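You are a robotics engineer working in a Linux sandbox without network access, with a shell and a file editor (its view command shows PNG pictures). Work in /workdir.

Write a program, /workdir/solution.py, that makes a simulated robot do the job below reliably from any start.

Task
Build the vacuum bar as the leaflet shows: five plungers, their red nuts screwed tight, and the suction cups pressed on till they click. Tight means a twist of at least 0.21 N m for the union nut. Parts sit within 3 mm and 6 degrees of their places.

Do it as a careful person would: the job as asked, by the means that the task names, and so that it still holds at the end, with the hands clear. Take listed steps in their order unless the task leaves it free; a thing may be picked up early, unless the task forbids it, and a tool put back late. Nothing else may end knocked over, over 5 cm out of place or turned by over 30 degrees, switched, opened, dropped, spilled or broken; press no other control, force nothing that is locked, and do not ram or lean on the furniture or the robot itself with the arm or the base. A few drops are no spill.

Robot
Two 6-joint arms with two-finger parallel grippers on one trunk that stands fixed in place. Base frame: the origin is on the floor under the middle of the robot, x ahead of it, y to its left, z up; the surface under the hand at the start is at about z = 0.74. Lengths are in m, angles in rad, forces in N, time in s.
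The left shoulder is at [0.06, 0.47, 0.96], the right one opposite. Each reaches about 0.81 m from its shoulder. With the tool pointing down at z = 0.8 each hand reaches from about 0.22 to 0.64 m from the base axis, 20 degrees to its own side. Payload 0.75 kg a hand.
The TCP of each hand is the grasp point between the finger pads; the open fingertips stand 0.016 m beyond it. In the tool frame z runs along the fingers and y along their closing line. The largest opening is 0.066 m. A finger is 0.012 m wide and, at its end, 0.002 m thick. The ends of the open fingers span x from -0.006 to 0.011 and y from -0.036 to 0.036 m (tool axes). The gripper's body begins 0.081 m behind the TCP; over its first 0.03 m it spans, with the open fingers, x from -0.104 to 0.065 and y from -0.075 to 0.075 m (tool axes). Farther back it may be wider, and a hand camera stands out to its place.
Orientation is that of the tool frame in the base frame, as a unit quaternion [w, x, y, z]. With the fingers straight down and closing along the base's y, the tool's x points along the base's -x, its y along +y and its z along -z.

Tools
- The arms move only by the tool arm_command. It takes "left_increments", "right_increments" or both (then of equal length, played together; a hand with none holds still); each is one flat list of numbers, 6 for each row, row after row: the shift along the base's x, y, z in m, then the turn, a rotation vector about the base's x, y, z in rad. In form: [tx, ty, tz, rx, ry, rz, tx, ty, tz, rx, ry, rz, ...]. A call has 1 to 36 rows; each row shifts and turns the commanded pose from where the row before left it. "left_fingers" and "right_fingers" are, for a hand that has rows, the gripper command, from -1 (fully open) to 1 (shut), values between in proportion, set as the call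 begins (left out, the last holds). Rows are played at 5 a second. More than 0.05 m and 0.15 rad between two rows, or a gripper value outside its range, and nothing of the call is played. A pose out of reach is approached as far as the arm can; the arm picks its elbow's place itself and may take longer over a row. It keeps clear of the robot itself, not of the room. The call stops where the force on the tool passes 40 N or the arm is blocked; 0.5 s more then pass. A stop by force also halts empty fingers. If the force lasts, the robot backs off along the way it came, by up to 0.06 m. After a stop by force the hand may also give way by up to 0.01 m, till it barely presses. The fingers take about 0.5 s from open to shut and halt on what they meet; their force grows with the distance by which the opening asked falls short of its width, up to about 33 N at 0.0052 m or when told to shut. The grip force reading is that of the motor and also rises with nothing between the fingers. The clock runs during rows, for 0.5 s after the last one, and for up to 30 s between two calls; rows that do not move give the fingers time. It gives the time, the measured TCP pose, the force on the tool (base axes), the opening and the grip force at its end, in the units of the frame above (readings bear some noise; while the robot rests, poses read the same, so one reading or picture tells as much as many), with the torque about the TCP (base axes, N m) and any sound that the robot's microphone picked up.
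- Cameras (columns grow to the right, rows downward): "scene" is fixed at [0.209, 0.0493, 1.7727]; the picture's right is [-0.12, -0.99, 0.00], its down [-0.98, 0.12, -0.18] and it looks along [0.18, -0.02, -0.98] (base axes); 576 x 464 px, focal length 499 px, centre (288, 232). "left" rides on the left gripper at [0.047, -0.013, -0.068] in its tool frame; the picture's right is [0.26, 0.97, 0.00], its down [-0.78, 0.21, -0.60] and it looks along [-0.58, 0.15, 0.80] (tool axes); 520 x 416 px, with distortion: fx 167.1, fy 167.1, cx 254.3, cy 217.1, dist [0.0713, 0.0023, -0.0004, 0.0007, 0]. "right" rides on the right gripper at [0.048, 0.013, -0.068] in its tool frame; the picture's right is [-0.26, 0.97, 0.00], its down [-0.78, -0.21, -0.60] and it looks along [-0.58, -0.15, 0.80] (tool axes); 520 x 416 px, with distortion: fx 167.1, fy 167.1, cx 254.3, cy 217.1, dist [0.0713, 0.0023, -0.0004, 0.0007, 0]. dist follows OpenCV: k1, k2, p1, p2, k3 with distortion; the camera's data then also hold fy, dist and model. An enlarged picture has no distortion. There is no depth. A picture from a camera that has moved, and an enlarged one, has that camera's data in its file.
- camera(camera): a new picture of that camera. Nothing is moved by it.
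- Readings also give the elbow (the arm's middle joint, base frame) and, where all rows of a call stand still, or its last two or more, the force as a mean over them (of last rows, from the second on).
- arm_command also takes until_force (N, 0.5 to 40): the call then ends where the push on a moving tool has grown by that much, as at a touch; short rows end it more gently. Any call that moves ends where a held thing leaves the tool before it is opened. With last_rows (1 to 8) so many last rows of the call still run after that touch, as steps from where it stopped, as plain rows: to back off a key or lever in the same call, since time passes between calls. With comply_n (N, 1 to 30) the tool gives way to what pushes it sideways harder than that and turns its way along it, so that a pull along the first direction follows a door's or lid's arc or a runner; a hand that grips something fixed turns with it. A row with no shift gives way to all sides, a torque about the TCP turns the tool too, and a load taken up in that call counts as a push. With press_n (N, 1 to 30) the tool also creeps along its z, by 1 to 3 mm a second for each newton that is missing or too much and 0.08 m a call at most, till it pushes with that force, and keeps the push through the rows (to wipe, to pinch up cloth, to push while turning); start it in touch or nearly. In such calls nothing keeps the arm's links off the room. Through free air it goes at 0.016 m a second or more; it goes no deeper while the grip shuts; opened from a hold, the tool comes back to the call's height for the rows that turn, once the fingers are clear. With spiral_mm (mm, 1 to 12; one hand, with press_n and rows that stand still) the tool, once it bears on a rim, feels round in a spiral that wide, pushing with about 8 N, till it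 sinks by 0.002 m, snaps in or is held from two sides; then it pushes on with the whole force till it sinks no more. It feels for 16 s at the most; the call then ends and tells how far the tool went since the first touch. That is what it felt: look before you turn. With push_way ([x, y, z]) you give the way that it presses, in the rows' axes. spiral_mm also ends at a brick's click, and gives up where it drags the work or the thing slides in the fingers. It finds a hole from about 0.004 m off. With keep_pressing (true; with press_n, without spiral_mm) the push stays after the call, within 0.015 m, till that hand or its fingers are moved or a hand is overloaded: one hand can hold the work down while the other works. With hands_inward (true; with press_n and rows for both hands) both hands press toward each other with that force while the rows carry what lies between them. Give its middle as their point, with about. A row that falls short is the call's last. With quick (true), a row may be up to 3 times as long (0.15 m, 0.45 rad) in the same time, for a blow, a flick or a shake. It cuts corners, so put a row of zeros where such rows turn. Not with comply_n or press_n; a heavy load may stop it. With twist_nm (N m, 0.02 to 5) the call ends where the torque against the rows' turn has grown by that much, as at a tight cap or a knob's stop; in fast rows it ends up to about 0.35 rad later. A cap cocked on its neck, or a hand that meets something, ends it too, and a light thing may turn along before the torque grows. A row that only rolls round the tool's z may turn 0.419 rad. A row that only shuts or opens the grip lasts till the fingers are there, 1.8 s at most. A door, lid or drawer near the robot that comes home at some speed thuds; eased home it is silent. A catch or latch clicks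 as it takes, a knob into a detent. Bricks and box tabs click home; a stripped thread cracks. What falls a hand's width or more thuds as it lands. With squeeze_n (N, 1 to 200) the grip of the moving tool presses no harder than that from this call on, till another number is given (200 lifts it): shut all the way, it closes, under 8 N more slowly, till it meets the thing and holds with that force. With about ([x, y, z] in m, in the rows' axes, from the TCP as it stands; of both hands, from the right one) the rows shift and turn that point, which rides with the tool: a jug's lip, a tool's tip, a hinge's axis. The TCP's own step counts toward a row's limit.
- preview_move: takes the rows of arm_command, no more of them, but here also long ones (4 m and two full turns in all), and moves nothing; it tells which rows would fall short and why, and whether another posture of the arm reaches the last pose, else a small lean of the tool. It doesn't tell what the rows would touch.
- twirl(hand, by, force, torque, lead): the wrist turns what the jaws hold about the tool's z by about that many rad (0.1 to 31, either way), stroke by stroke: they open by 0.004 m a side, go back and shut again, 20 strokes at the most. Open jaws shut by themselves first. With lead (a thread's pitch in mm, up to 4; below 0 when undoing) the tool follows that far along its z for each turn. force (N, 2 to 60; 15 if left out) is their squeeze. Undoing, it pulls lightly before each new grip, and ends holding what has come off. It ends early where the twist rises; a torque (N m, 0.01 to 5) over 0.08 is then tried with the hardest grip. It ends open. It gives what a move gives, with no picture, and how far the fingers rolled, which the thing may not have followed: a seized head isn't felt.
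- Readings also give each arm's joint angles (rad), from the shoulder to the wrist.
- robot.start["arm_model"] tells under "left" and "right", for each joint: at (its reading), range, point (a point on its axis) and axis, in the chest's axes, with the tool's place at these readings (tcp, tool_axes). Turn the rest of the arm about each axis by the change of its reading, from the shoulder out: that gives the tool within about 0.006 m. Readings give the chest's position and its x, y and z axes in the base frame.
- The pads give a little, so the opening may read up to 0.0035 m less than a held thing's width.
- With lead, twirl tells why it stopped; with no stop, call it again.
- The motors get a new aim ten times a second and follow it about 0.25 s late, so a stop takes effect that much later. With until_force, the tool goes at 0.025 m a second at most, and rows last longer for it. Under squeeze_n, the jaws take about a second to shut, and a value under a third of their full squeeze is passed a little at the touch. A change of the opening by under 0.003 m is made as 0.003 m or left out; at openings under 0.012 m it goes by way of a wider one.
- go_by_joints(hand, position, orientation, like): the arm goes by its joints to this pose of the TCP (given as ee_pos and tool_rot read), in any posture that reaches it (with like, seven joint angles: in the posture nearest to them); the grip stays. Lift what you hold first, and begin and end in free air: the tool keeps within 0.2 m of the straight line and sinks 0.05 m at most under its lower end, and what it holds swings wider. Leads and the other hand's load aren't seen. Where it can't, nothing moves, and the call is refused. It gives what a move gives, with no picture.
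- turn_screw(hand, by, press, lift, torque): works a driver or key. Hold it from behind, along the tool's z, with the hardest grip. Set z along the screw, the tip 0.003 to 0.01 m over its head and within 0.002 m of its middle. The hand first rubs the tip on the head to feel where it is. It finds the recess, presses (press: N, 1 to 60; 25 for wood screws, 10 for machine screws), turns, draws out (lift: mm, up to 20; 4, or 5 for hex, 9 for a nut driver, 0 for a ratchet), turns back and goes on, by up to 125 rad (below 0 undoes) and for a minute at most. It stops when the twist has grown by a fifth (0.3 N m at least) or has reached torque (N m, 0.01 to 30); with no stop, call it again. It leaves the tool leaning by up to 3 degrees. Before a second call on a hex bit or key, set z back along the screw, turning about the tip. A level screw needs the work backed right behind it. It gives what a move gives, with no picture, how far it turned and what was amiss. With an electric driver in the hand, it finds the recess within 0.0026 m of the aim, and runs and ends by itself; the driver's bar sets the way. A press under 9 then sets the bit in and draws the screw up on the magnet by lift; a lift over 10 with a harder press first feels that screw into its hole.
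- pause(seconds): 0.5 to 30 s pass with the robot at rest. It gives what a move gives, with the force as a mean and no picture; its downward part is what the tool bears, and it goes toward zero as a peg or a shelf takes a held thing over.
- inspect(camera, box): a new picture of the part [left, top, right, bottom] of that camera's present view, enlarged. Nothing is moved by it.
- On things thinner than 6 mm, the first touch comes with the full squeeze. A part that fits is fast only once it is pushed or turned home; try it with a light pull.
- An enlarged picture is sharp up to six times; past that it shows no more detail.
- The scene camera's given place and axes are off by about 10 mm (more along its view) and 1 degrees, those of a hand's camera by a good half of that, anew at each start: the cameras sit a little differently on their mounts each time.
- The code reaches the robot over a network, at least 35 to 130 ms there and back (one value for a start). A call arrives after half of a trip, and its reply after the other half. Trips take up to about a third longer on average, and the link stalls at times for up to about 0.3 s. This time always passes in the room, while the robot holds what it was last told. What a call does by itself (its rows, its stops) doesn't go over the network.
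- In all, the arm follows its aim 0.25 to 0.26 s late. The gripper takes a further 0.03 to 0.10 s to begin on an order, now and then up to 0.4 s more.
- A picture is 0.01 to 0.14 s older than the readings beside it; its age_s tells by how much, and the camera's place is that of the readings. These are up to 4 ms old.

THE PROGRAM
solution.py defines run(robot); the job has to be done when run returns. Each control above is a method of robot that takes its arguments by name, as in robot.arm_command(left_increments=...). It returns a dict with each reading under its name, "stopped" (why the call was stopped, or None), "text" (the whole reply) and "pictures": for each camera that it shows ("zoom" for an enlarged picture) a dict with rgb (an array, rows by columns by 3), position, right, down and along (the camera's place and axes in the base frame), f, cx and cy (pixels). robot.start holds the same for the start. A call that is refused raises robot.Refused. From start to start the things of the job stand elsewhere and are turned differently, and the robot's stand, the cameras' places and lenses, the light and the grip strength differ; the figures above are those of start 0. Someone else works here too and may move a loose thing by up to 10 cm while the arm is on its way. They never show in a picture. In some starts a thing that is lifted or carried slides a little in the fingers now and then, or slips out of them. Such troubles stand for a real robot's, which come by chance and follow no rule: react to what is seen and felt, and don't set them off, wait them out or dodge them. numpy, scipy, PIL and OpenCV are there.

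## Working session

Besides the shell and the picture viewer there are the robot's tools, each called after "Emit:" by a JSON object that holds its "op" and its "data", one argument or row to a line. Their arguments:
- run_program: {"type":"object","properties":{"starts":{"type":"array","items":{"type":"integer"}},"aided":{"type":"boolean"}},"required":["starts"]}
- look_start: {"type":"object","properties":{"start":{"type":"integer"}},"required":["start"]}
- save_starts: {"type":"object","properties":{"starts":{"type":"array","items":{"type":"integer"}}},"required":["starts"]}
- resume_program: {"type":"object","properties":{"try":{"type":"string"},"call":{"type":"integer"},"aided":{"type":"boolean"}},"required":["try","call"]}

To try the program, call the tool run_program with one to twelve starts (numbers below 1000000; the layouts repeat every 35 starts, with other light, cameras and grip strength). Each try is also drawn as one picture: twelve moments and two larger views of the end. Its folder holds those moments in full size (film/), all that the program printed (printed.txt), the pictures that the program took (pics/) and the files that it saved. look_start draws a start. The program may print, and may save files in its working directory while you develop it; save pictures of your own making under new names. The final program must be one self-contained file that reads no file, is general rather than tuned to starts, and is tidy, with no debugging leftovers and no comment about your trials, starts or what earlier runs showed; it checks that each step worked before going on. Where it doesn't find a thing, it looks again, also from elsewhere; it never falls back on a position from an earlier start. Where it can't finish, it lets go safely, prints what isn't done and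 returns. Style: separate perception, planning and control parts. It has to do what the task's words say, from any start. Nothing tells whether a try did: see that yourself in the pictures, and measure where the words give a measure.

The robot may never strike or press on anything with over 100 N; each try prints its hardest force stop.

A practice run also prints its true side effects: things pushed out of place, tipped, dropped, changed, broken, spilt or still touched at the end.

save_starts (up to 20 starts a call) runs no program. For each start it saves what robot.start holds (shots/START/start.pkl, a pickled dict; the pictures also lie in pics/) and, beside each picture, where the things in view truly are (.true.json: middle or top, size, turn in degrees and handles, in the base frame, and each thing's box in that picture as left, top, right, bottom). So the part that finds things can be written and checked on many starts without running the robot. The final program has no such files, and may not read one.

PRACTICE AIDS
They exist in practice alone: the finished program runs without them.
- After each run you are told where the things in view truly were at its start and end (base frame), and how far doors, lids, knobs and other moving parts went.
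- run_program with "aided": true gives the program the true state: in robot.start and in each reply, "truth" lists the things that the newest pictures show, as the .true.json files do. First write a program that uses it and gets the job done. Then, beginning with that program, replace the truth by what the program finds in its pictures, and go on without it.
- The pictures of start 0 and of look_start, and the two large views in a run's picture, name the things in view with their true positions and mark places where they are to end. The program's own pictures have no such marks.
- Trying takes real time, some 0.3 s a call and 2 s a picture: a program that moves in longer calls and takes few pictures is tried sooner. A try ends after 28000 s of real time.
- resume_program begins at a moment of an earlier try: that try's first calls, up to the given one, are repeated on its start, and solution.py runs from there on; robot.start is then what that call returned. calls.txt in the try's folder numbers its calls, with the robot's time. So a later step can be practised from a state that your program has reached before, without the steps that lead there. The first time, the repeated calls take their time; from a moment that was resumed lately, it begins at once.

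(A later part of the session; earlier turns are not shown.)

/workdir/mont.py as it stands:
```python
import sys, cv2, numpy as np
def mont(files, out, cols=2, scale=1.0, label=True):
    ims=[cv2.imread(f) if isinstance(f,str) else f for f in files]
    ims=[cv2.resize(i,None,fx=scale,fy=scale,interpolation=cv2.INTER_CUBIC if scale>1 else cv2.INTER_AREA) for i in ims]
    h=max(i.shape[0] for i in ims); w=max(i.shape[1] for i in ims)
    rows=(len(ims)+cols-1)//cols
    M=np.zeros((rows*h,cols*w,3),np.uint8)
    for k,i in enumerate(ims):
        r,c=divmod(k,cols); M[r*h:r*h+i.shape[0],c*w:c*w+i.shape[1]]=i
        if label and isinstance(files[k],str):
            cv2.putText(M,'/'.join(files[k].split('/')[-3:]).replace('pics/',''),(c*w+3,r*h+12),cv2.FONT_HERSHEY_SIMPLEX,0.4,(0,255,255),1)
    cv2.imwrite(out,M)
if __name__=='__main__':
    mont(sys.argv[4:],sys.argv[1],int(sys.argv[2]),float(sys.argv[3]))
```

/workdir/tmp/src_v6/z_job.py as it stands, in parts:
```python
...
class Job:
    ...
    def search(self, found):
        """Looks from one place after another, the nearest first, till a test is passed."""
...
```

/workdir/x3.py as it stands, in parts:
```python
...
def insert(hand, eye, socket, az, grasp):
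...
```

View /workdir/tmp/m2.png

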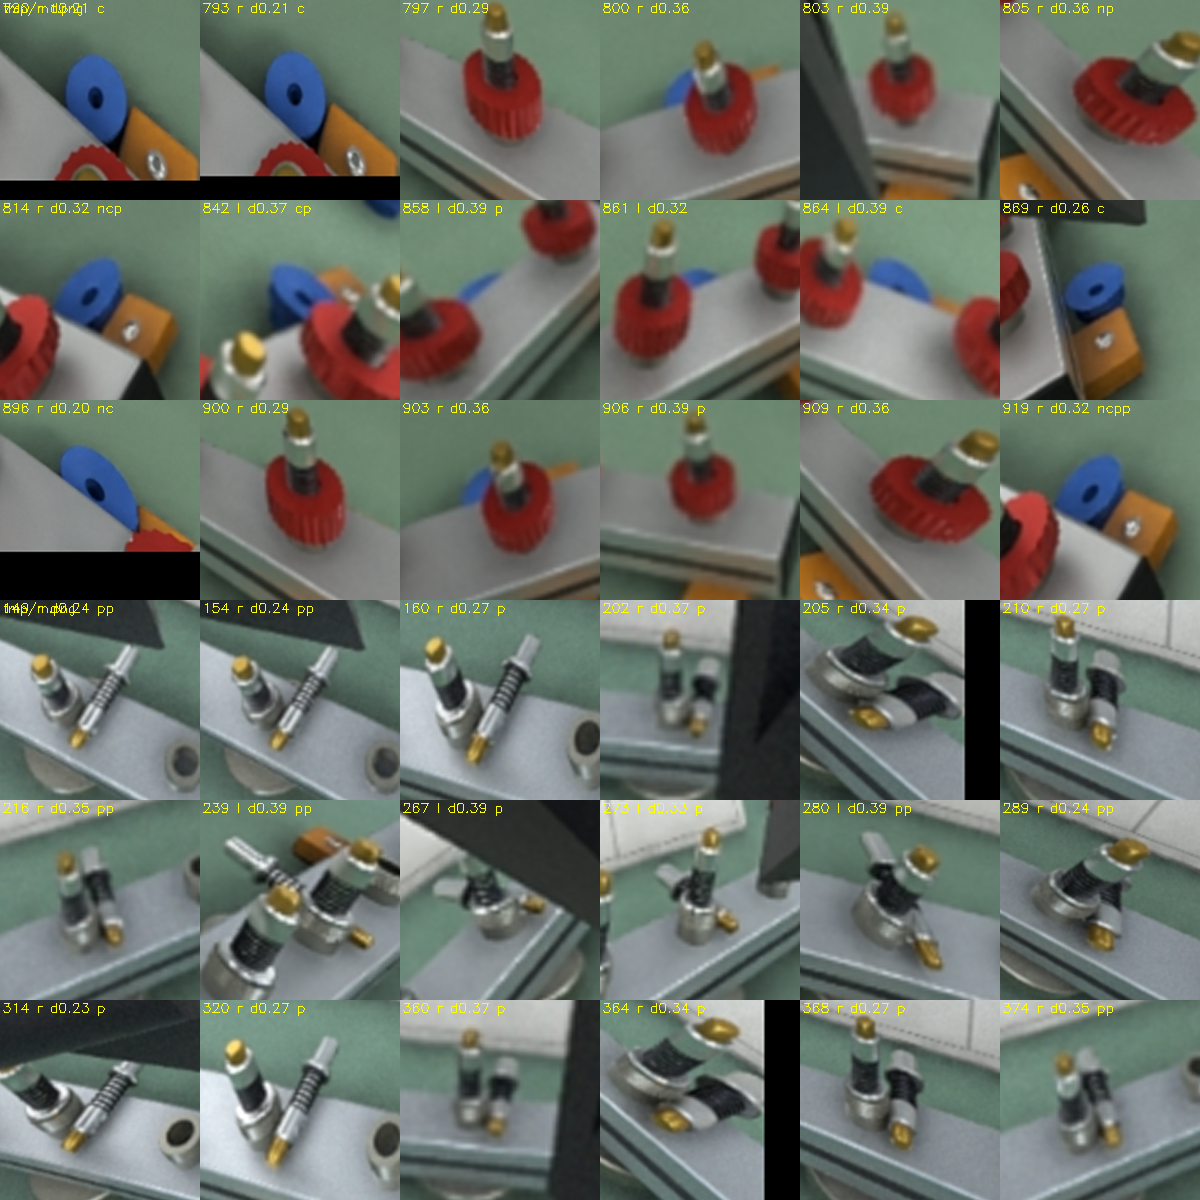

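```bash
cd /workdir && python3 - <<'EOF'
import sys; sys.path.insert(0,'/workdir')
import mont, glob, re
fs=[f for f in sorted(glob.glob('/workdir/runs/020_start40/fit_0*')) if re.search(r'fit_0(792|795|81[5-8]|87[0-3]|89[7-9])',f)]
mont.mont(fs[:32],'/workdir/tmp/m.png',8,0.6,label=False)
EOF
./lg 020_start35 793 813 190 | grep -v "\] *\. " | head -30
```

```text
[793] DROPPING cup [450.4 -119.4 915.2]
[795] PRINT Going on after: the held thing left the tool (test, cup)
[795] l.get_clear()
[795] r.get_clear()
[798] r.look_on(Stack(0,2))
[799] r.sight_top(Stack(0,3),0.0578) -> False Fit(cup,0,51.5) tilt 0.0 0.63/1.00 0.70/0.74 0.08/1.00 bar [446.5 17.3 92.0]
[799] .recover() -> None 
[799] CHECKPOINT t 1108 [2, 3, 3, 2, 2]
[801] r.adopt(.) -> None Body(cup,[356.2 -88.7 763.6],[-0.0 -0.0 -57.3]) 0.51
[801] r.scan() -> None ccc bar [446.5 17.3 91.9] False off [-0.7 -0.3 0.4 1.1 -0.7 -1.0] tz 738.8
[804] r.scan() -> None ccc bar [446.7 17.2 92.0] True off [-0.7 -0.3 0.4 1.1 -0.7 -1.0] tz 738.8
[804] .next_move(cup,(Stack(0,2),Stack(3,2),Stack(4,2))) -> (right,-2.182,Part(cup),Body(cup,[345.9 -157.5 748.3],[28.0 -48.5 11.9])) 
[804] r.pick(Part(cup),-2.182)
[806] r.scan() -> None ccc bar [446.7 17.2 92.0] True off [-0.7 -0.3 0.4 1.1 -0.7 -1.0] tz 738.8
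[808] sight Part(cup) True 0.72/1.00 rel [-1.3 -0.2 -1.0] chg [-0.6 -0.5 -0.8]
[812] r.sight_held() -> True pinch [-2.4 0.1 -0.8] axis [-126.2 -1.0] sq 0.11 tilt [0.2 -0.9] 0.49/0.91
[812] r.set_down(Body(cup,[345.9 -157.5 748.3],[28.0 -48.5 11.9]))
[812] PRINT Going on after: the right hand has no room for the cup
[812] l.get_clear()
[812] r.get_clear()
[813] r.set_down(Body(cup,[266.0 0.0 738.8],[0.0 0.0 57.3]))
[813] PRINT Going on after: the right hand has no room for the cup
[813] l.get_clear()
[813] r.get_clear()
```

View /workdir/tmp/m.png

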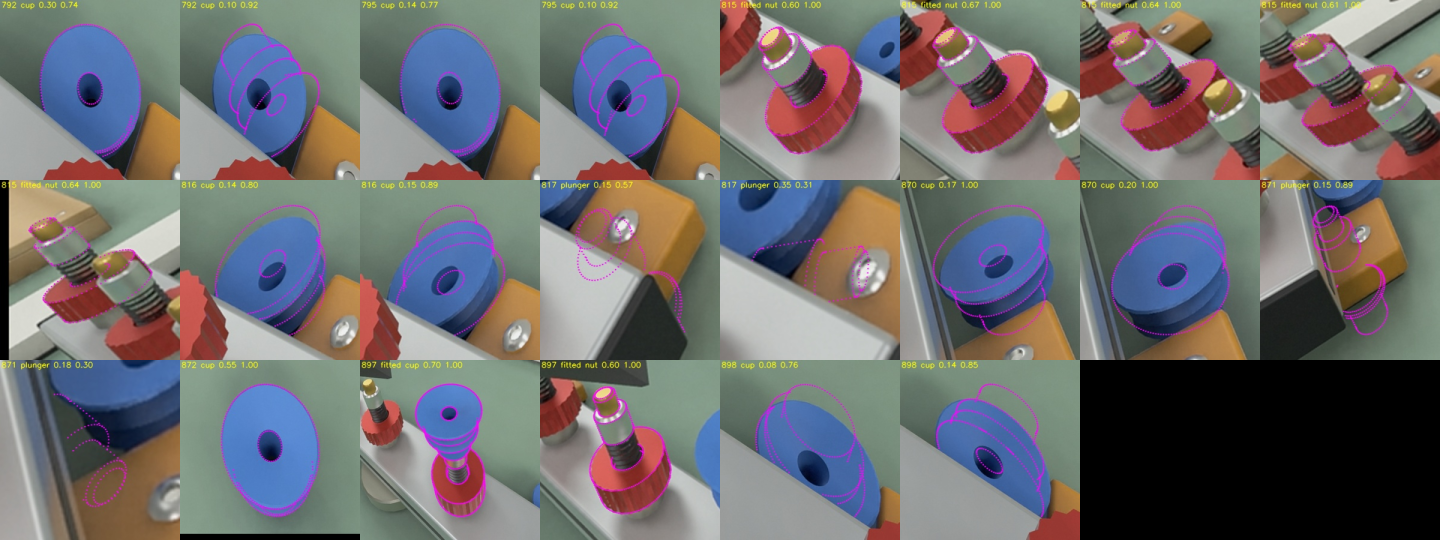

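```bash
cd /workdir && for s in 35 38 40 50 52 54; do echo "== $s"; awk '/DROPPING|left the tool; the/ {on=1} on' runs/020_start$s/out.txt | grep "DROPPING\|adopt\|next_move.*Body\|early_move.*Body\|next_move.*(\(left\|right\),-\?[1-3]\.\|left the tool; the" | sed 's/  */ /g; s/.next_move([a-z]*,.*)) -> //; s/PRINT Going on after: //; s/adopt(.) -> None //' | cut -c1-110 | head -22; done
```

```text
== 35
[139] DROPPING plunger [304.4 62.1 926.0]
[195] r.Body(plunger,[320.4 57.2 749.4],[57.0 -2.5 -5.6]) 0.47
[195] (left,1.833,Part(plunger),Body(plunger,[243.6 84.9 749.4],[28.5 -49.4 -5.6])) 
[208] DROPPING plunger [267.2 43.5 875.4]
[218] l.Body(plunger,[247.5 79.1 749.4],[28.8 -49.2 -5.6]) 0.51
[396] DROPPING nut [421.3 -106.6 921.1]
[405] r.Body(nut,[260.6 -76.5 739.1],[0.0 0.0 57.3]) 0.54
[690] DROPPING cup [575.5 -185.9 911.7]
[697] r.Body(cup,[576.0 -186.7 738.7],[0.0 0.0 57.3]) 0.61
[718] r.Body(cup,[485.1 -282.3 738.7],[0.0 0.0 57.3]) 0.66
[793] DROPPING cup [450.4 -119.4 915.2]
[801] r.Body(cup,[356.2 -88.7 763.6],[-0.0 -0.0 -57.3]) 0.51
[804] (right,-2.182,Part(cup),Body(cup,[345.9 -157.5 748.3],[28.0 -48.5 11.9])) 
== 38
[107] DROPPING plunger [381.6 42.5 909.6]
[126] r.Body(plunger,[432.0 45.5 750.3],[-56.8 -4.9 -5.6]) 0.54
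[135] DROPPING plunger [382.6 42.2 904.8]
[152] r.Body(plunger,[431.7 46.8 750.6],[-56.8 -5.3 -5.6]) 0.53
[739] DROPPING nut [409.9 175.5 902.6]
[754] l.Body(nut,[499.8 201.0 753.1],[-0.0 -0.0 -57.3]) 0.67
[817] (left,2.443,Part(nut),Body(nut,[360.1 24.6 753.9],[49.6 28.6 0.0])) 
[936] DROPPING cup [561.6 -39.2 922.1]
[1225] (right,0,Part(cup),Body(cup,[308.0 -54.0 739.5],[0.0 0.0 57.3])) 
== 40
[95] DROPPING plunger [500.9 222.5 919.1]
[355] DROPPING nut [405.6 221.2 788.6]
[362] l.Body(nut,[404.4 220.8 739.4],[0.0 0.0 57.3]) 0.69
[440] . l t609 n11 p [634.1 126.7 866.8] e [-1.8 0.0 -29.4] az 60 F [-12.4 7.4 -1.9] T 0.06 gap 0.0 stopped in
[440] the left arm stopped: stopped in row 6 (left hand): the held thing left the tool; the commanded pose is 
[451] l.Body(nut,[627.0 205.2 753.0],[-0.0 -0.0 -57.3]) 0.65
[451] (left,-2.269,Part(nut),Body(nut,[380.0 191.1 754.0],[0.0 57.3 0.0])) 
[758] DROPPING cup [308.4 -45.7 776.2]
[783] DROPPING cup [525.5 -31.6 920.1]
== 50
[75] DROPPING nut [503.8 -6.9 912.1]
[83] l.Body(nut,[499.7 -18.5 754.8],[-16.5 54.9 0.0]) 0.80
[116] DROPPING plunger [424.2 100.8 950.4]
[127] l.Body(plunger,[354.9 75.9 750.2],[20.8 -53.1 -5.6]) 0.49
[172] (left,1.745,Part(plunger),Body(plunger,[304.0 216.8 749.9],[-0.0 -57.0 -5.6])) 
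[247] DROPPING nut [578.4 -210.4 882.2]
[254] r.Body(nut,[577.2 -211.2 739.4],[0.0 0.0 57.3]) 0.67
== 52
[68] DROPPING cup [512.5 -10.9 912.3]
[75] r.Body(cup,[511.0 -11.2 740.1],[0.0 0.0 57.3]) 0.56
[79] .early_move() -> (right,0.3491,Part(cup),Body(cup,[256.0 98.0 740.0],[0.0 0.0 57.3])) 
[150] DROPPING plunger [276.1 -29.2 849.5]
[191] r.Body(nut,[250.6 -234.4 739.5],[0.0 0.0 57.3]) 0.56
[204] r.Body(plunger,[280.3 -30.3 750.0],[55.4 13.5 -5.6]) 0.59
[204] (right,1.833,Part(plunger),Body(plunger,[421.1 -299.6 750.0],[49.4 -28.5 -5.6])) 
[473] DROPPING nut [258.5 -120.2 913.3]
[481] r.Body(nut,[256.6 -122.0 739.0],[0.0 0.0 57.3]) 0.68
[682] DROPPING cup [516.3 -202.1 912.1]
[689] r.Body(cup,[517.8 -202.2 738.5],[0.0 0.0 57.3]) 0.60
== 54
[125] DROPPING plunger [463.3 258.9 955.7]
[142] l.Body(plunger,[433.7 369.4 748.3],[-56.2 -9.8 -5.6]) 0.68
[193] (left,-1.745,Part(plunger),Body(plunger,[370.4 743.1 747.9],[-28.5 49.4 -5.6])) 
[206] (left,-1.571,Part(plunger),Body(plunger,[323.6 143.1 748.3],[28.5 49.4 -5.6])) 
[221] (left,-1.745,Part(plunger),Body(plunger,[370.4 743.1 748.6],[-28.5 49.4 -5.6])) 
[234] (left,-1.571,Part(plunger),Body(plunger,[392.0 -28.8 748.6],[0.0 57.0 -5.6])) 
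[251] (left,-1.484,Part(plunger),Body(plunger,[323.6 141.1 748.3],[28.5 49.4 -5.6])) 
[265] (left,-1.484,Part(plunger),Body(plunger,[367.6 187.1 748.6],[28.5 49.4 -5.6])) 
[279] (left,1.484,Part(plunger),Body(plunger,[367.6 187.1 748.6],[28.5 49.4 -5.6])) 
[292] (left,-1.571,Part(plunger),Body(plunger,[367.6 187.1 748.8],[28.5 49.4 -5.6])) 
[309] (left,-1.484,Part(plunger),Body(plunger,[392.0 -28.8 748.9],[0.0 57.0 -5.6])) 
[325] (left,-1.484,Part(plunger),Body(plunger,[356.0 739.2 748.8],[0.0 57.0 -5.6])) 
[341] (left,-1.571,Part(plunger),Body(plunger,[352.4 190.9 748.8],[-28.5 -49.4 -5.6])) 
[394] DROPPING nut [399.0 -50.9 905.2]
[402] r.Body(nut,[392.8 -76.5 752.8],[-13.9 55.6 0.0]) 0.84
[402] (right,1.571,Part(nut),Body(nut,[332.1 -148.6 752.8],[49.6 -28.6 0.0])) 
[562] DROPPING nut [404.5 143.2 905.2]
[569] l.Body(nut,[404.5 141.1 737.9],[0.0 0.0 57.3]) 0.64
[840] . l t1200 n10 p [324.1 297.9 851.7] e [0.3 1.1 -41.7] az 60 F [1.0 -0.8 1.6] T 0.01 gap 0.0 stopped in r
[840] the left arm stopped: stopped in row 5 (left hand): the held thing left the tool; the commanded pose is 
[846] l.Body(nut,[316.9 268.9 737.8],[0.0 0.0 57.3]) 0.69
[975] (right,0,Part(cup),Body(cup,[308.0 -40.0 737.8],[0.0 0.0 57.3])) 
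```

```bash
cd /workdir && wc -l src/*.py && cat build.sh && ls runs | tail -20 && ls tmp/*.pkl
```

```text
   149 src/a_base.py
    70 src/b_view.py
   137 src/c_shapes.py
    31 src/d_dims.py
   205 src/e_fit.py
   111 src/f_detect.py
    80 src/g_arm.py
   248 src/h_world.py
   250 src/i_eye.py
   324 src/k_plan.py
   163 src/m_control.py
   384 src/p_skills.py
   151 src/z_job.py
  2303 total
#!/bin/sh
# build.sh -> final program;  build.sh exp.py -> program + harness + experiment
cd /workdir
if [ -n "$1" ]; then cat src/[a-z]_*.py harness.py "$@" > solution.py; else cat src/[a-z]_*.py > solution.py; fi
python3 -m py_compile solution.py && wc -l solution.py
019_start14
019_start15
019_start16
019_start2
019_start5
019_start6
019_start7
019_start8
020_start35
020_start36
020_start37
020_start38
020_start39
020_start40
020_start44
020_start48
020_start50
020_start52
020_start53
020_start54
tmp/floor_020_start35.pkl
tmp/floor_020_start36.pkl
tmp/floor_020_start37.pkl
tmp/floor_020_start39.pkl
tmp/floor_020_start40.pkl
tmp/floor_020_start44.pkl
tmp/floor_020_start48.pkl
tmp/floor_020_start50.pkl
tmp/floor_020_start53.pkl
tmp/joint.pkl
tmp/snap_017_start0.pkl
tmp/snap_017_start1.pkl
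tmp/snap_017_start3.pkl
tmp/snap_017_start5.pkl
tmp/snap_017_start6.pkl
tmp/snap_017_start7.pkl
tmp/snap_017_start9.pkl
tmp/snap_020_start35.pkl
tmp/snap_020_start36.pkl
tmp/snap_020_start37.pkl
tmp/snap_020_start39.pkl
tmp/snap_020_start40.pkl
tmp/snap_020_start44.pkl
tmp/snap_020_start48.pkl
tmp/snap_020_start50.pkl
tmp/snap_020_start53.pkl
tmp/t2_src.pkl
tmp/t2_src_v4.pkl
```

```bash
cd /workdir && cat src/z_job.py src/p_skills.py
```

```text
# ======================================================================
# The job
# ======================================================================

class Job:
    """Follows the leaflet: all plungers, then all nuts, then all cups."""
    # (x, y, azimuth, tilt, distance) for either hand: the first ones for the survey, the others for searching
    VIEWS = [(0.53, 0.1, 0, 25, 0.32), (0.36, 0.1, -30, 10, 0.25), (0.62, 0.12, -35, 30, 0.27),
             (0.6, 0.33, -60, 25, 0.25), (0.38, 0.35, 30, 10, 0.25)]
    SEARCH_VIEWS = [(0.55, 0.5, 0, 10, 0.24), (0.42, 0.5, -70, 15, 0.24), (0.28, 0.28, -50, 0, 0.24),
                    (0.45, 0.25, 60, 0, 0.24), (0.3, 0.0, -90, 15, 0.24), (0.5, -0.05, -50, 35, 0.26),
                    (0.68, 0.25, -20, 30, 0.26), (0.5, 0.42, 80, 10, 0.24)]
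    MISHAPS_ALLOWED = 30

    def __init__(self, robot):
        self.world = World({name: Arm(robot.start, name) for name in HANDS})
        self.planner = Planner(self.world)
        self.workers = {name: Worker(robot, self.world, self.planner, name) for name in HANDS}
        self.setbacks = Mishap, robot.Refused
        self.survey = list(itertools.product(HANDS, self.VIEWS))  # the views that are still to be taken
        self.target = None  # the fitting that the part in hand is to become

    def use(self, name):
        """The worker of that name, with the other one out of its way."""
        for worker in self.workers.values():
            if worker.name != name:
                worker.park()
        return self.workers[name]

    def search(self, found):
        """Looks from one place after another, the nearest first, till a test is passed."""
        for worker in sorted(self.workers.values(), key=lambda worker: worker.parked):
            views = [worker.view_pose(*view) for view in self.VIEWS + self.SEARCH_VIEWS]
            if not worker.parked and not found():
                worker.eye.scan()
            while views and not found():
                nearest = np.argmin([length(view.p - worker.hand.pose.p) for view in views])
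                self.use(worker.name).look_from(views.pop(nearest))
        return found()

    def look_at(self, point):
        """Looks down on a point of the table with the nearer hand."""
        worker = self.use(HANDS[int(point[1] < 0)])
        outward = (point - worker.hand.arm.shoulder) * [1, worker.side, 0]
        tilt = np.interp(length(outward), [0.4, 0.7], [0, 35])
        worker.look_from(worker.view_pose(point[0], worker.side * point[1], azimuth_of(outward) / DEG, tilt, 0.22))

    def step(self):
        """Does the next thing that is to be done. False if nothing is left."""
        world = self.world
        if self.survey:
            name, view = self.survey.pop(0)
            self.use(name).look_from(self.workers[name].view_pose(*view))
            return True
        if not self.search(lambda: world.bar_sure) and not world.bar_known:
            raise Unfinished("the bar isn't to be seen")
        for stack in world.stacks:
            if stack.parts and not stack.parts[-1].fast:
                self.secure(stack.parts[-1])
                return True
        for shape in ORDER:
            stacks = [stack for stack in world.stacks if stack.wanted is shape]
            if stacks:
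                self.carry(shape, stacks)
                return True
        return False

    def secure(self, fitting):
        """Brings home a part that is on its stack."""
        if fitting.shape is NUT and fitting.level < Worker.ON_THREAD:
            name, grasp, closings = self.planner.strokes(fitting)
            self.use(name).tighten(fitting, grasp, closings)
        else:
            name, lean = self.planner.regrasp(fitting)
            self.use(name).refit(fitting, lean)

    def carry(self, shape, stacks):
        if not self.search(lambda: not self.world.missing(shape)) and not self.world.parts(shape):
            raise Unfinished(f"a {shape.name} isn't to be seen")
        bare = not any(stack.parts for stack in self.world.stacks)
        move = bare and self.planner.early_move() or self.planner.next_move(shape, stacks)
        if not move:
            for body in [self.world.body(part) for part in self.world.parts(shape)]:
                self.look_at(body.foot)
            raise Mishap(f"no {shape.name} can be brought to a free socket")
        name, lean, part, target = move
        worker = self.use(name)
        worker.pick(part, lean)
        if isinstance(target, Fitting):
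            self.target = target
            worker.fit(target.stack)
        else:
            worker.set_down(target)
        self.target = None

    def recover(self):
        """Gets both hands clear and empty."""
        for worker in self.workers.values():
            worker.get_clear()
            if worker.hand.held:
                worker.set_down(self.planner.nearest_rest(worker.name, worker.hand.held))
            elif self.target and self.target.stack.wanted is self.target.shape and not worker.parked:
                worker.look_on(self.target.stack)
        self.target, self.world.bar_sure = None, False

    def build(self):
        """Works till all is done, getting over mishaps on the way."""
        mishaps, troubled = 0, False
        while True:
            try:
                if troubled:
                    self.recover()
                troubled = False
                if not self.step():
                    return
                self.planner.unrest /= 2
            except self.setbacks as mishap:
                mishaps, troubled = mishaps + 1, True
                if mishaps > self.MISHAPS_ALLOWED:
                    raise Unfinished(mishap) from mishap
                print("Going on after:", mishap)
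                self.planner.unrest += 1

    def finish(self):
        """Sets down whatever is still held, and draws both hands back."""
        for _ in range(3):
            with contextlib.suppress(*self.setbacks):
                self.recover()
                for worker in self.workers.values():
                    worker.park()
                return

    def outcome(self):
        """What is done and what isn't, in words."""
        good = [part.shape for stack in self.world.stacks for part in stack.parts if part.fast and part.tilt < 6 * DEG]
        lacking = [len(self.world.stacks) - good.count(shape) for shape in ORDER]
        if any(lacking):
            return "Not done: {} plungers aren't in, {} nuts aren't tight, {} cups aren't on straight.".format(*lacking)
        return "Done: all plungers are in, their nuts tight and their cups on."


def run(robot):
    job = Job(robot)
    try:
        job.build()
    except Unfinished as reason:
        print("Giving up:", reason)
    job.finish()
    print(job.outcome())


# ======================================================================
# Control: the skills of one hand
# ======================================================================

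class Worker:
    """One hand with its camera. Each skill checks its outcome, and raises Mishap if it failed."""
    FREE_TURN = 18.4  # radians: a little less than a nut turns before it bears on its seat
    ON_THREAD = NUT.home + 9 * MM  # a nut above this level is caught on the plunger
    SNUG, TIGHT = 0.15, 0.38  # N m as read, which includes the joint's friction
    CUP_SQUEEZE = 12  # newtons, which leave a cup nearly round
    ON_TIP = CUP.home + 6.3 * MM  # the level at which a cup rests on a plunger before it is pressed
    CUP_ON = CUP.home + 2.5 * MM  # a cup below this level has snapped on

    def __init__(self, robot, world, planner, name):
        self.world, self.planner, self.name = world, planner, name
        self.hand = Hand(robot, world, name)
        self.eye = Eye(robot, world, self.hand)
        self.side = self.hand.arm.side
        self.parked = False

    # ---- getting about

    def travel(self, goal, down=True, **options):
        """Goes up, across, and then, unless told not to, down to a pose."""
        hand, start = self.hand, self.hand.pose
        self.parked = False
        step = start.step_to(goal)
        if down and length(step[:2]) < 0.02 and length(step[3:]) < 0.1:
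            hand.move(goal, **options)
            return
        route = self.planner.route(self.name, start, goal, hand.held)
        path = hand.line(start, hand.arm.pose(route[0])) + list(route[1:])
        hand.play(path + hand.line(hand.arm.pose(route[-1]), goal) * down, rest=1, **options)

    def rise(self):
        self.travel(self.hand.pose, down=False)

    def park(self):
        if not self.parked:
            self.travel(Pose([0.3, self.side * 0.52, 1.05], pointing(0, 0.2)))
            self.parked = True

    def view_pose(self, x, y, azimuth, tilt, distance):
        """The pose that points at a spot of the table; y and the azimuth count toward the hand's own side."""
        R = pointing(self.side * azimuth * DEG, tilt * DEG)
        return self.hand.arm.within_reach(Pose([x, self.side * y, TABLE_Z] - distance * R[:, 2], R))

    def look_from(self, pose):
        self.travel(pose)
        if not self.eye.calibrated:
            self.eye.calibrate()
        self.eye.scan()

    # ---- taking and setting down

    def confirm(self, part):
        """Measures a loose part if it should show, and forgets it if it isn't there."""
        if self.eye.shows(part) and not self.eye.sight(part):
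            self.world.loose.remove(part)
            raise Mishap(f"a {part.shape.name} isn't where it was")

    def seize(self, thing):
        """Shuts the fingers on a thing that is between them."""
        hand, shape = self.hand, thing.shape
        hand.grip(0, rest=6 if shape is CUP else 3, squeeze_n=self.CUP_SQUEEZE if shape is CUP else 200)
        if not -10 * MM < hand.gap - shape.grip_width < 2 * MM:
            self.world.unsettle(thing, 10 * MM)
            raise Mishap(f"the fingers missed a {shape.name}")

    def pick(self, part, lean):
        world, hand, shape = self.world, self.hand, part.shape

        def goal(height=0.0):
            pose = hold_pose(grasp_of(shape, lean), world.body(part), closing)
            return above_table(pose, world.table_z).shifted(height * UP)

        closing = self.planner.closing(self.name, part, lean)
        self.travel(goal(), down=False, gap=shape.grip_width + FINGER_ROOM)
        self.eye.scan()
        self.confirm(part)
        closing = self.planner.closing(self.name, part, lean)
        self.travel(goal(16 * MM))
        self.confirm(part)
        hand.settle(goal(), 2 * MM)
        self.seize(part)
        hand.held = world.body(part).seen_from(hand.pose)
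        world.loose.remove(part)
        self.rise()
        self.check_held()

    def holding(self):
        return self.hand.held is not None and self.hand.gap > self.hand.held.shape.grip_width / 2

    def check_grip(self):
        if not self.holding():
            raise Mishap(f"a {self.hand.held.shape.name} slipped out")

    def check_held(self):
        self.check_grip()
        self.eye.sight_held()

    def release(self):
        """Takes the load off the arm, and opens the fingers."""
        hand = self.hand
        hand.relax()
        hand.grip(min(hand.gap + FINGER_ROOM + 2 * MM, MAX_GAP), squeeze_n=200)
        hand.held = None

    def set_down(self, rest):
        """Leaves the held part on the table as a given body."""
        hand = self.hand

        def goal(height):
            return above_table(hold_pose(hand.held, rest, closing), self.world.table_z).shifted(height * UP)

        closing = self.planner.closing(self.name, rest, lean_of(hand.held))
        self.travel(goal(15 * MM))
        self.check_held()
        hand.move(goal(-1.5 * MM), 4 * MM, push=0)
        left = hand.held.placed_by(hand.pose)
        self.release()
        part = self.world.add_part(Body(rest.shape, np.r_[left.foot[:2], rest.foot[2]], rest.axis), 3 * MM)
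        self.rise()
        self.confirm(part)

    # ---- fitting

    def level(self, stack):
        """How high the held part's foot is above the bar."""
        return self.hand.pose.out(self.hand.held.foot)[2] - self.world.body(stack).foot[2]

    def fitting_pose(self, stack, closing, level):
        """The pose that has the held part on a stack's axis, its foot at a level."""
        held = self.hand.held
        return hold_pose(held, self.world.body(stack.bearing(held.shape, level)), closing)

    def line_up(self, stack, goal):
        """Brings the held part down to just above a stack, correcting by what the camera sees. False if it is off."""
        top, seen = stack.shape.height, False
        for height in (13 * MM, 4 * MM):
            self.hand.move(goal(top + height), 0.01)
            self.check_grip()
            seen |= self.eye.sight_both(stack)
        if not seen:
            raise Mishap("lost sight of the socket")
        return self.hand.miss(goal(top), self.hand.held.foot) < 2.5 * MM

    def fit(self, stack):
        """Puts the held part on a stack."""
        fitting = stack.bearing(self.hand.held.shape)
        for _ in range(2):
            closing = self.planner.closing(self.name, fitting, lean_of(self.hand.held))
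            goal = functools.partial(self.fitting_pose, stack, closing)
            self.travel(goal(stack.shape.height + 45 * MM))
            self.check_grip()
            if self.eye.sight_both(stack):
                break
            self.eye.scan()
        else:
            raise Mishap("the bar isn't where it was")
        lower = {PLUNGER: self.lower_plunger, NUT: self.lower_nut, CUP: self.lower_cup}[fitting.shape]
        for _ in range(6):
            if self.line_up(stack, goal):
                entered = lower(fitting, goal)
                self.world.unsettle(stack, 1 * MM)
                if entered:
                    self.leave(fitting)
                    return
        raise Mishap(f"a {fitting.shape.name} wouldn't go on")

    def leave(self, fitting):
        """Lets go of a part on its stack, and looks how it sits."""
        self.check_grip()
        fitting.stack.parts.append(fitting)
        self.hand.held = None
        if fitting.shape is CUP:
            self.straighten(fitting)
        self.release()
        self.check_top(fitting.stack)
        self.rise()

    def sink(self, stack, goal, level, slack):
        """Lowers the held part to a level, with a light push if it lags. False if it is caught on the way."""
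        for push in (0, 2):
            self.hand.move(goal(level), slack, push=push)
            if self.level(stack) < level + slack:
                return True
        return False

    def lower_plunger(self, fitting, goal):
        stack = fitting.stack
        return self.sink(stack, goal, SOCKET.height - 8 * MM, 3.5 * MM) and self.sink(stack, goal, PLUNGER.home, 4 * MM)

    def lower_nut(self, fitting, goal):
        """Passes the plunger's tip, centres the nut once more for the sleeve, and goes on down to the thread."""
        stack, top = fitting.stack, fitting.stack.shape.height
        if not self.sink(stack, goal, top - 13.5 * MM, 3.5 * MM):
            return False
        self.eye.sight_both(stack)
        fitting.level = NUT.home + 4.5 * MM
        return self.sink(stack, goal, top - 26 * MM, 3.5 * MM) and self.sink(stack, goal, fitting.level, 4 * MM)

    def lower_cup(self, fitting, goal):
        """Sets the cup on the plunger's tip, stands it upright there, and presses it home."""
        hand = self.hand
        hand.move(goal(self.ON_TIP - 1.5 * MM), 2 * MM, push=0)
        hand.move(goal(self.ON_TIP), rest=1, push=3, gap=0, squeeze_n=200)
        if self.stand_cup(fitting.stack) and self.press_cup(fitting.stack):
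            return True
        hand.relax()
        hand.grip(0, squeeze_n=self.CUP_SQUEEZE)
        return False

    def cup_on_tip(self, stack):
        """Looks whether the held cup's foot is round the plunger's tip, or else right over it."""
        self.check_grip()
        self.eye.sight_both(stack)
        aside = self.hand.pose.out(self.hand.held.foot) - self.world.body(stack).foot
        return length(aside[:2]) < (2.5 if aside[2] < stack.shape.height - MM else 1.1) * MM

    def turn_upright(self, cup, push):
        """Turns the hand about the foot of a cup that is between its fingers, so as to stand the cup upright."""
        hand = self.hand
        hand.play([hand.arm.angles(hand.pose.turned(rotvec(rot_between(cup.axis, UP)), cup.foot))], push=push)

    def stand_cup(self, stack):
        """Gets the held cup to stand upright on the plunger's tip. False if it is beside the tip or on its end."""
        for _ in range(4):
            if not self.cup_on_tip(stack):
                return False
            cup = self.hand.held.placed_by(self.hand.pose)
            if angle_between(cup.axis, UP) < 3 * DEG:
                break
            self.turn_upright(cup, push=4)
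        return True

    def press_cup(self, stack):
        """Pushes straight down, harder step by step, till the cup snaps home."""
        hand = self.hand
        home = hand.pose.shifted((CUP.home - self.level(stack)) * UP)
        for force in range(6, 28, 3):
            with contextlib.suppress(Mishap):
                hand.move(home, push=force)
            if hand.heard("snap", "click"):
                hand.move(home, push=0)
                return True
            if hand.reply["stopped"] or hand.miss(home) > 4 * MM or self.level(stack) < CUP.home - 4 * MM:
                break
        hand.relax()
        return self.cup_on_tip(stack) and self.level(stack) < self.CUP_ON

    def straighten(self, cup):
        """Stands a gripped cup upright: once it is on, it keeps any lean that the fingers give it."""
        cup.straightenings += 1
        for _ in range(3):
            if not self.eye.sight_top(cup.stack, self.ON_TIP) or cup.tilt < 2 * DEG:
                break
            self.turn_upright(self.world.body(cup), push=0)

    def sight_top(self, stack):
        """Looks at the part that tops a stack, and notes whether it is home. False if it isn't seen."""
        top = stack.parts[-1]
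        if top.shape is PLUNGER:
            top.fast = self.eye.sight(stack)
            return top.fast
        if not self.eye.sight_top(stack, self.ON_THREAD if top.turned else PLUNGER.height):
            return False
        if top.shape is CUP:
            top.fast = top.level < self.CUP_ON and top.tilt < (4, 4, 4, 5, 5, 90)[min(top.straightenings, 5)] * DEG
        return True

    def check_top(self, stack):
        """Makes sure of the part that tops a stack. If the stack shows without it, it is struck out."""
        for again in (False, True):
            if again:
                self.hand.move(self.hand.pose.shifted(45 * MM * UP))
                self.eye.scan()
            if self.sight_top(stack):
                return
        top = stack.parts.pop()
        if top.turned or top.fast or not self.eye.sight(stack):
            stack.parts.append(top)
        raise Mishap(f"a {top.shape.name} isn't seen on its socket")

    def refit(self, fitting, lean):
        """Takes hold of a part that doesn't sit right on its stack, and fits it again."""
        hand, stack, shape = self.hand, fitting.stack, fitting.shape

        def goal(height=0.0):
            return hold_pose(grasp_of(shape, lean), self.world.body(fitting), closing).shifted(height * UP)

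        closing = self.planner.closing(self.name, fitting, lean)
        self.travel(goal(12 * MM), gap=shape.grip_width + FINGER_ROOM)
        self.check_top(stack)
        if fitting.fast or shape is NUT and fitting.level < self.ON_THREAD:
            return
        hand.settle(goal(), 1.5 * MM)
        self.seize(fitting)
        hand.held = self.world.body(stack.parts.pop()).seen_from(hand.pose)
        if shape is CUP and fitting.level < self.CUP_ON:
            hand.grip(0, rest=2, squeeze_n=200)
            self.leave(fitting)
        elif shape is CUP and self.lower_cup(fitting, functools.partial(self.fitting_pose, stack, closing)):
            self.leave(fitting)
        else:
            self.fit(stack)

    # ---- screwing

    def tighten(self, nut, grasp, closings):
        """Screws a nut down, stroke by stroke, till it is tight."""
        hand, stack, gap = self.hand, nut.stack, NUT.grip_width + FINGER_ROOM - 2 * MM
        (first, last), upright = closings, abs(lean_of(grasp)) < DEG

        def goal(closing):
            return hold_pose(grasp, self.world.body(nut), closing)

        self.travel(goal(first).shifted(12 * MM * UP), gap=gap)
        while not nut.fast:
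            self.check_top(stack)
            if nut.level > self.ON_THREAD or nut.turned > 2 * self.FREE_TURN:
                nut.turned = 0.0
                raise Mishap("a nut doesn't go down its thread")
            hand.settle(goal(first), 1.5 * MM)
            self.seize(nut)
            nut.fast = self.stroke(nut, first - last, upright)
            hand.relax()
            hand.grip(gap)
            self.world.unsettle(stack, 2 * MM)
            self.check_top(stack)
            if not nut.fast:
                closing = (first + last) / 2 + wrap(azimuth_of(hand.pose.R[:, 1]) - (first + last) / 2)
                hand.settle(goal(closing), 2.5 * MM)
                self.turn(nut, closing - first, upright)
        nut.level = NUT.home
        self.rise()

    def turn(self, nut, angle, upright, push=None):
        """Turns the hand clockwise about a nut, which it grips if there is a push. False if the twist stopped it."""
        if upright:
            return self.hand.roll(angle, **({"twist_nm": 0.4} if push is not None and angle > 0.5 else {}))
        return self.hand.swivel(self.world.body(nut).foot, angle, push=push)

    def stroke(self, nut, arc, upright):
        """Turns the gripped nut by up to an arc: briskly while it is free, then step by step. True once it is tight.

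        It is tight when the twist is high, or when the fingers at their hardest grip are forced apart by its corners.
        A leaning hand feels the twist less well, and so has to feel more of it.
        """
        hand, push = self.hand, self.planner.push_on(nut)
        hand.relax(push)
        twist, start, narrowest, sliding_off = 0.0, hand.pose, hand.gap, hand.gap - 2 * MM
        while arc > 0.03 and hand.gap > sliding_off and (upright or hand.miss(start) < 6 * MM):
            small = (0.07 if twist > self.SNUG else 0.3) if upright else 0.15
            step = min(max(self.FREE_TURN - nut.turned, small), arc)
            if not self.turn(nut, step, upright, push):
                nut.turned = max(nut.turned, self.FREE_TURN)
                return False
            arc, nut.turned = arc - step, nut.turned + step
            felt, twist, narrowest = (twist + hand.twist) / 2, hand.twist, min(narrowest, hand.gap)
            slipping = hand.gap > narrowest + 0.45 * MM
            if nut.turned > self.FREE_TURN and (slipping or felt > self.TIGHT + 0.15 * (not upright)):
                return True
        return False

    # ---- after a mishap

    def get_clear(self):
        """Lets go of anything that is fixed, and lifts the hand."""
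        if not self.holding():
            self.hand.held = None
            if self.hand.gap < NUT.grip_width + 3 * MM and not self.parked:
                self.release()
        if not self.parked:
            self.rise()

    def look_on(self, stack):
        """Looks whether a lost part has fallen on a stack."""
        if stack.wanted and self.eye.shows(stack):
            stack.parts.append(stack.bearing(stack.wanted))
            if not self.sight_top(stack):
                stack.parts.pop()
```

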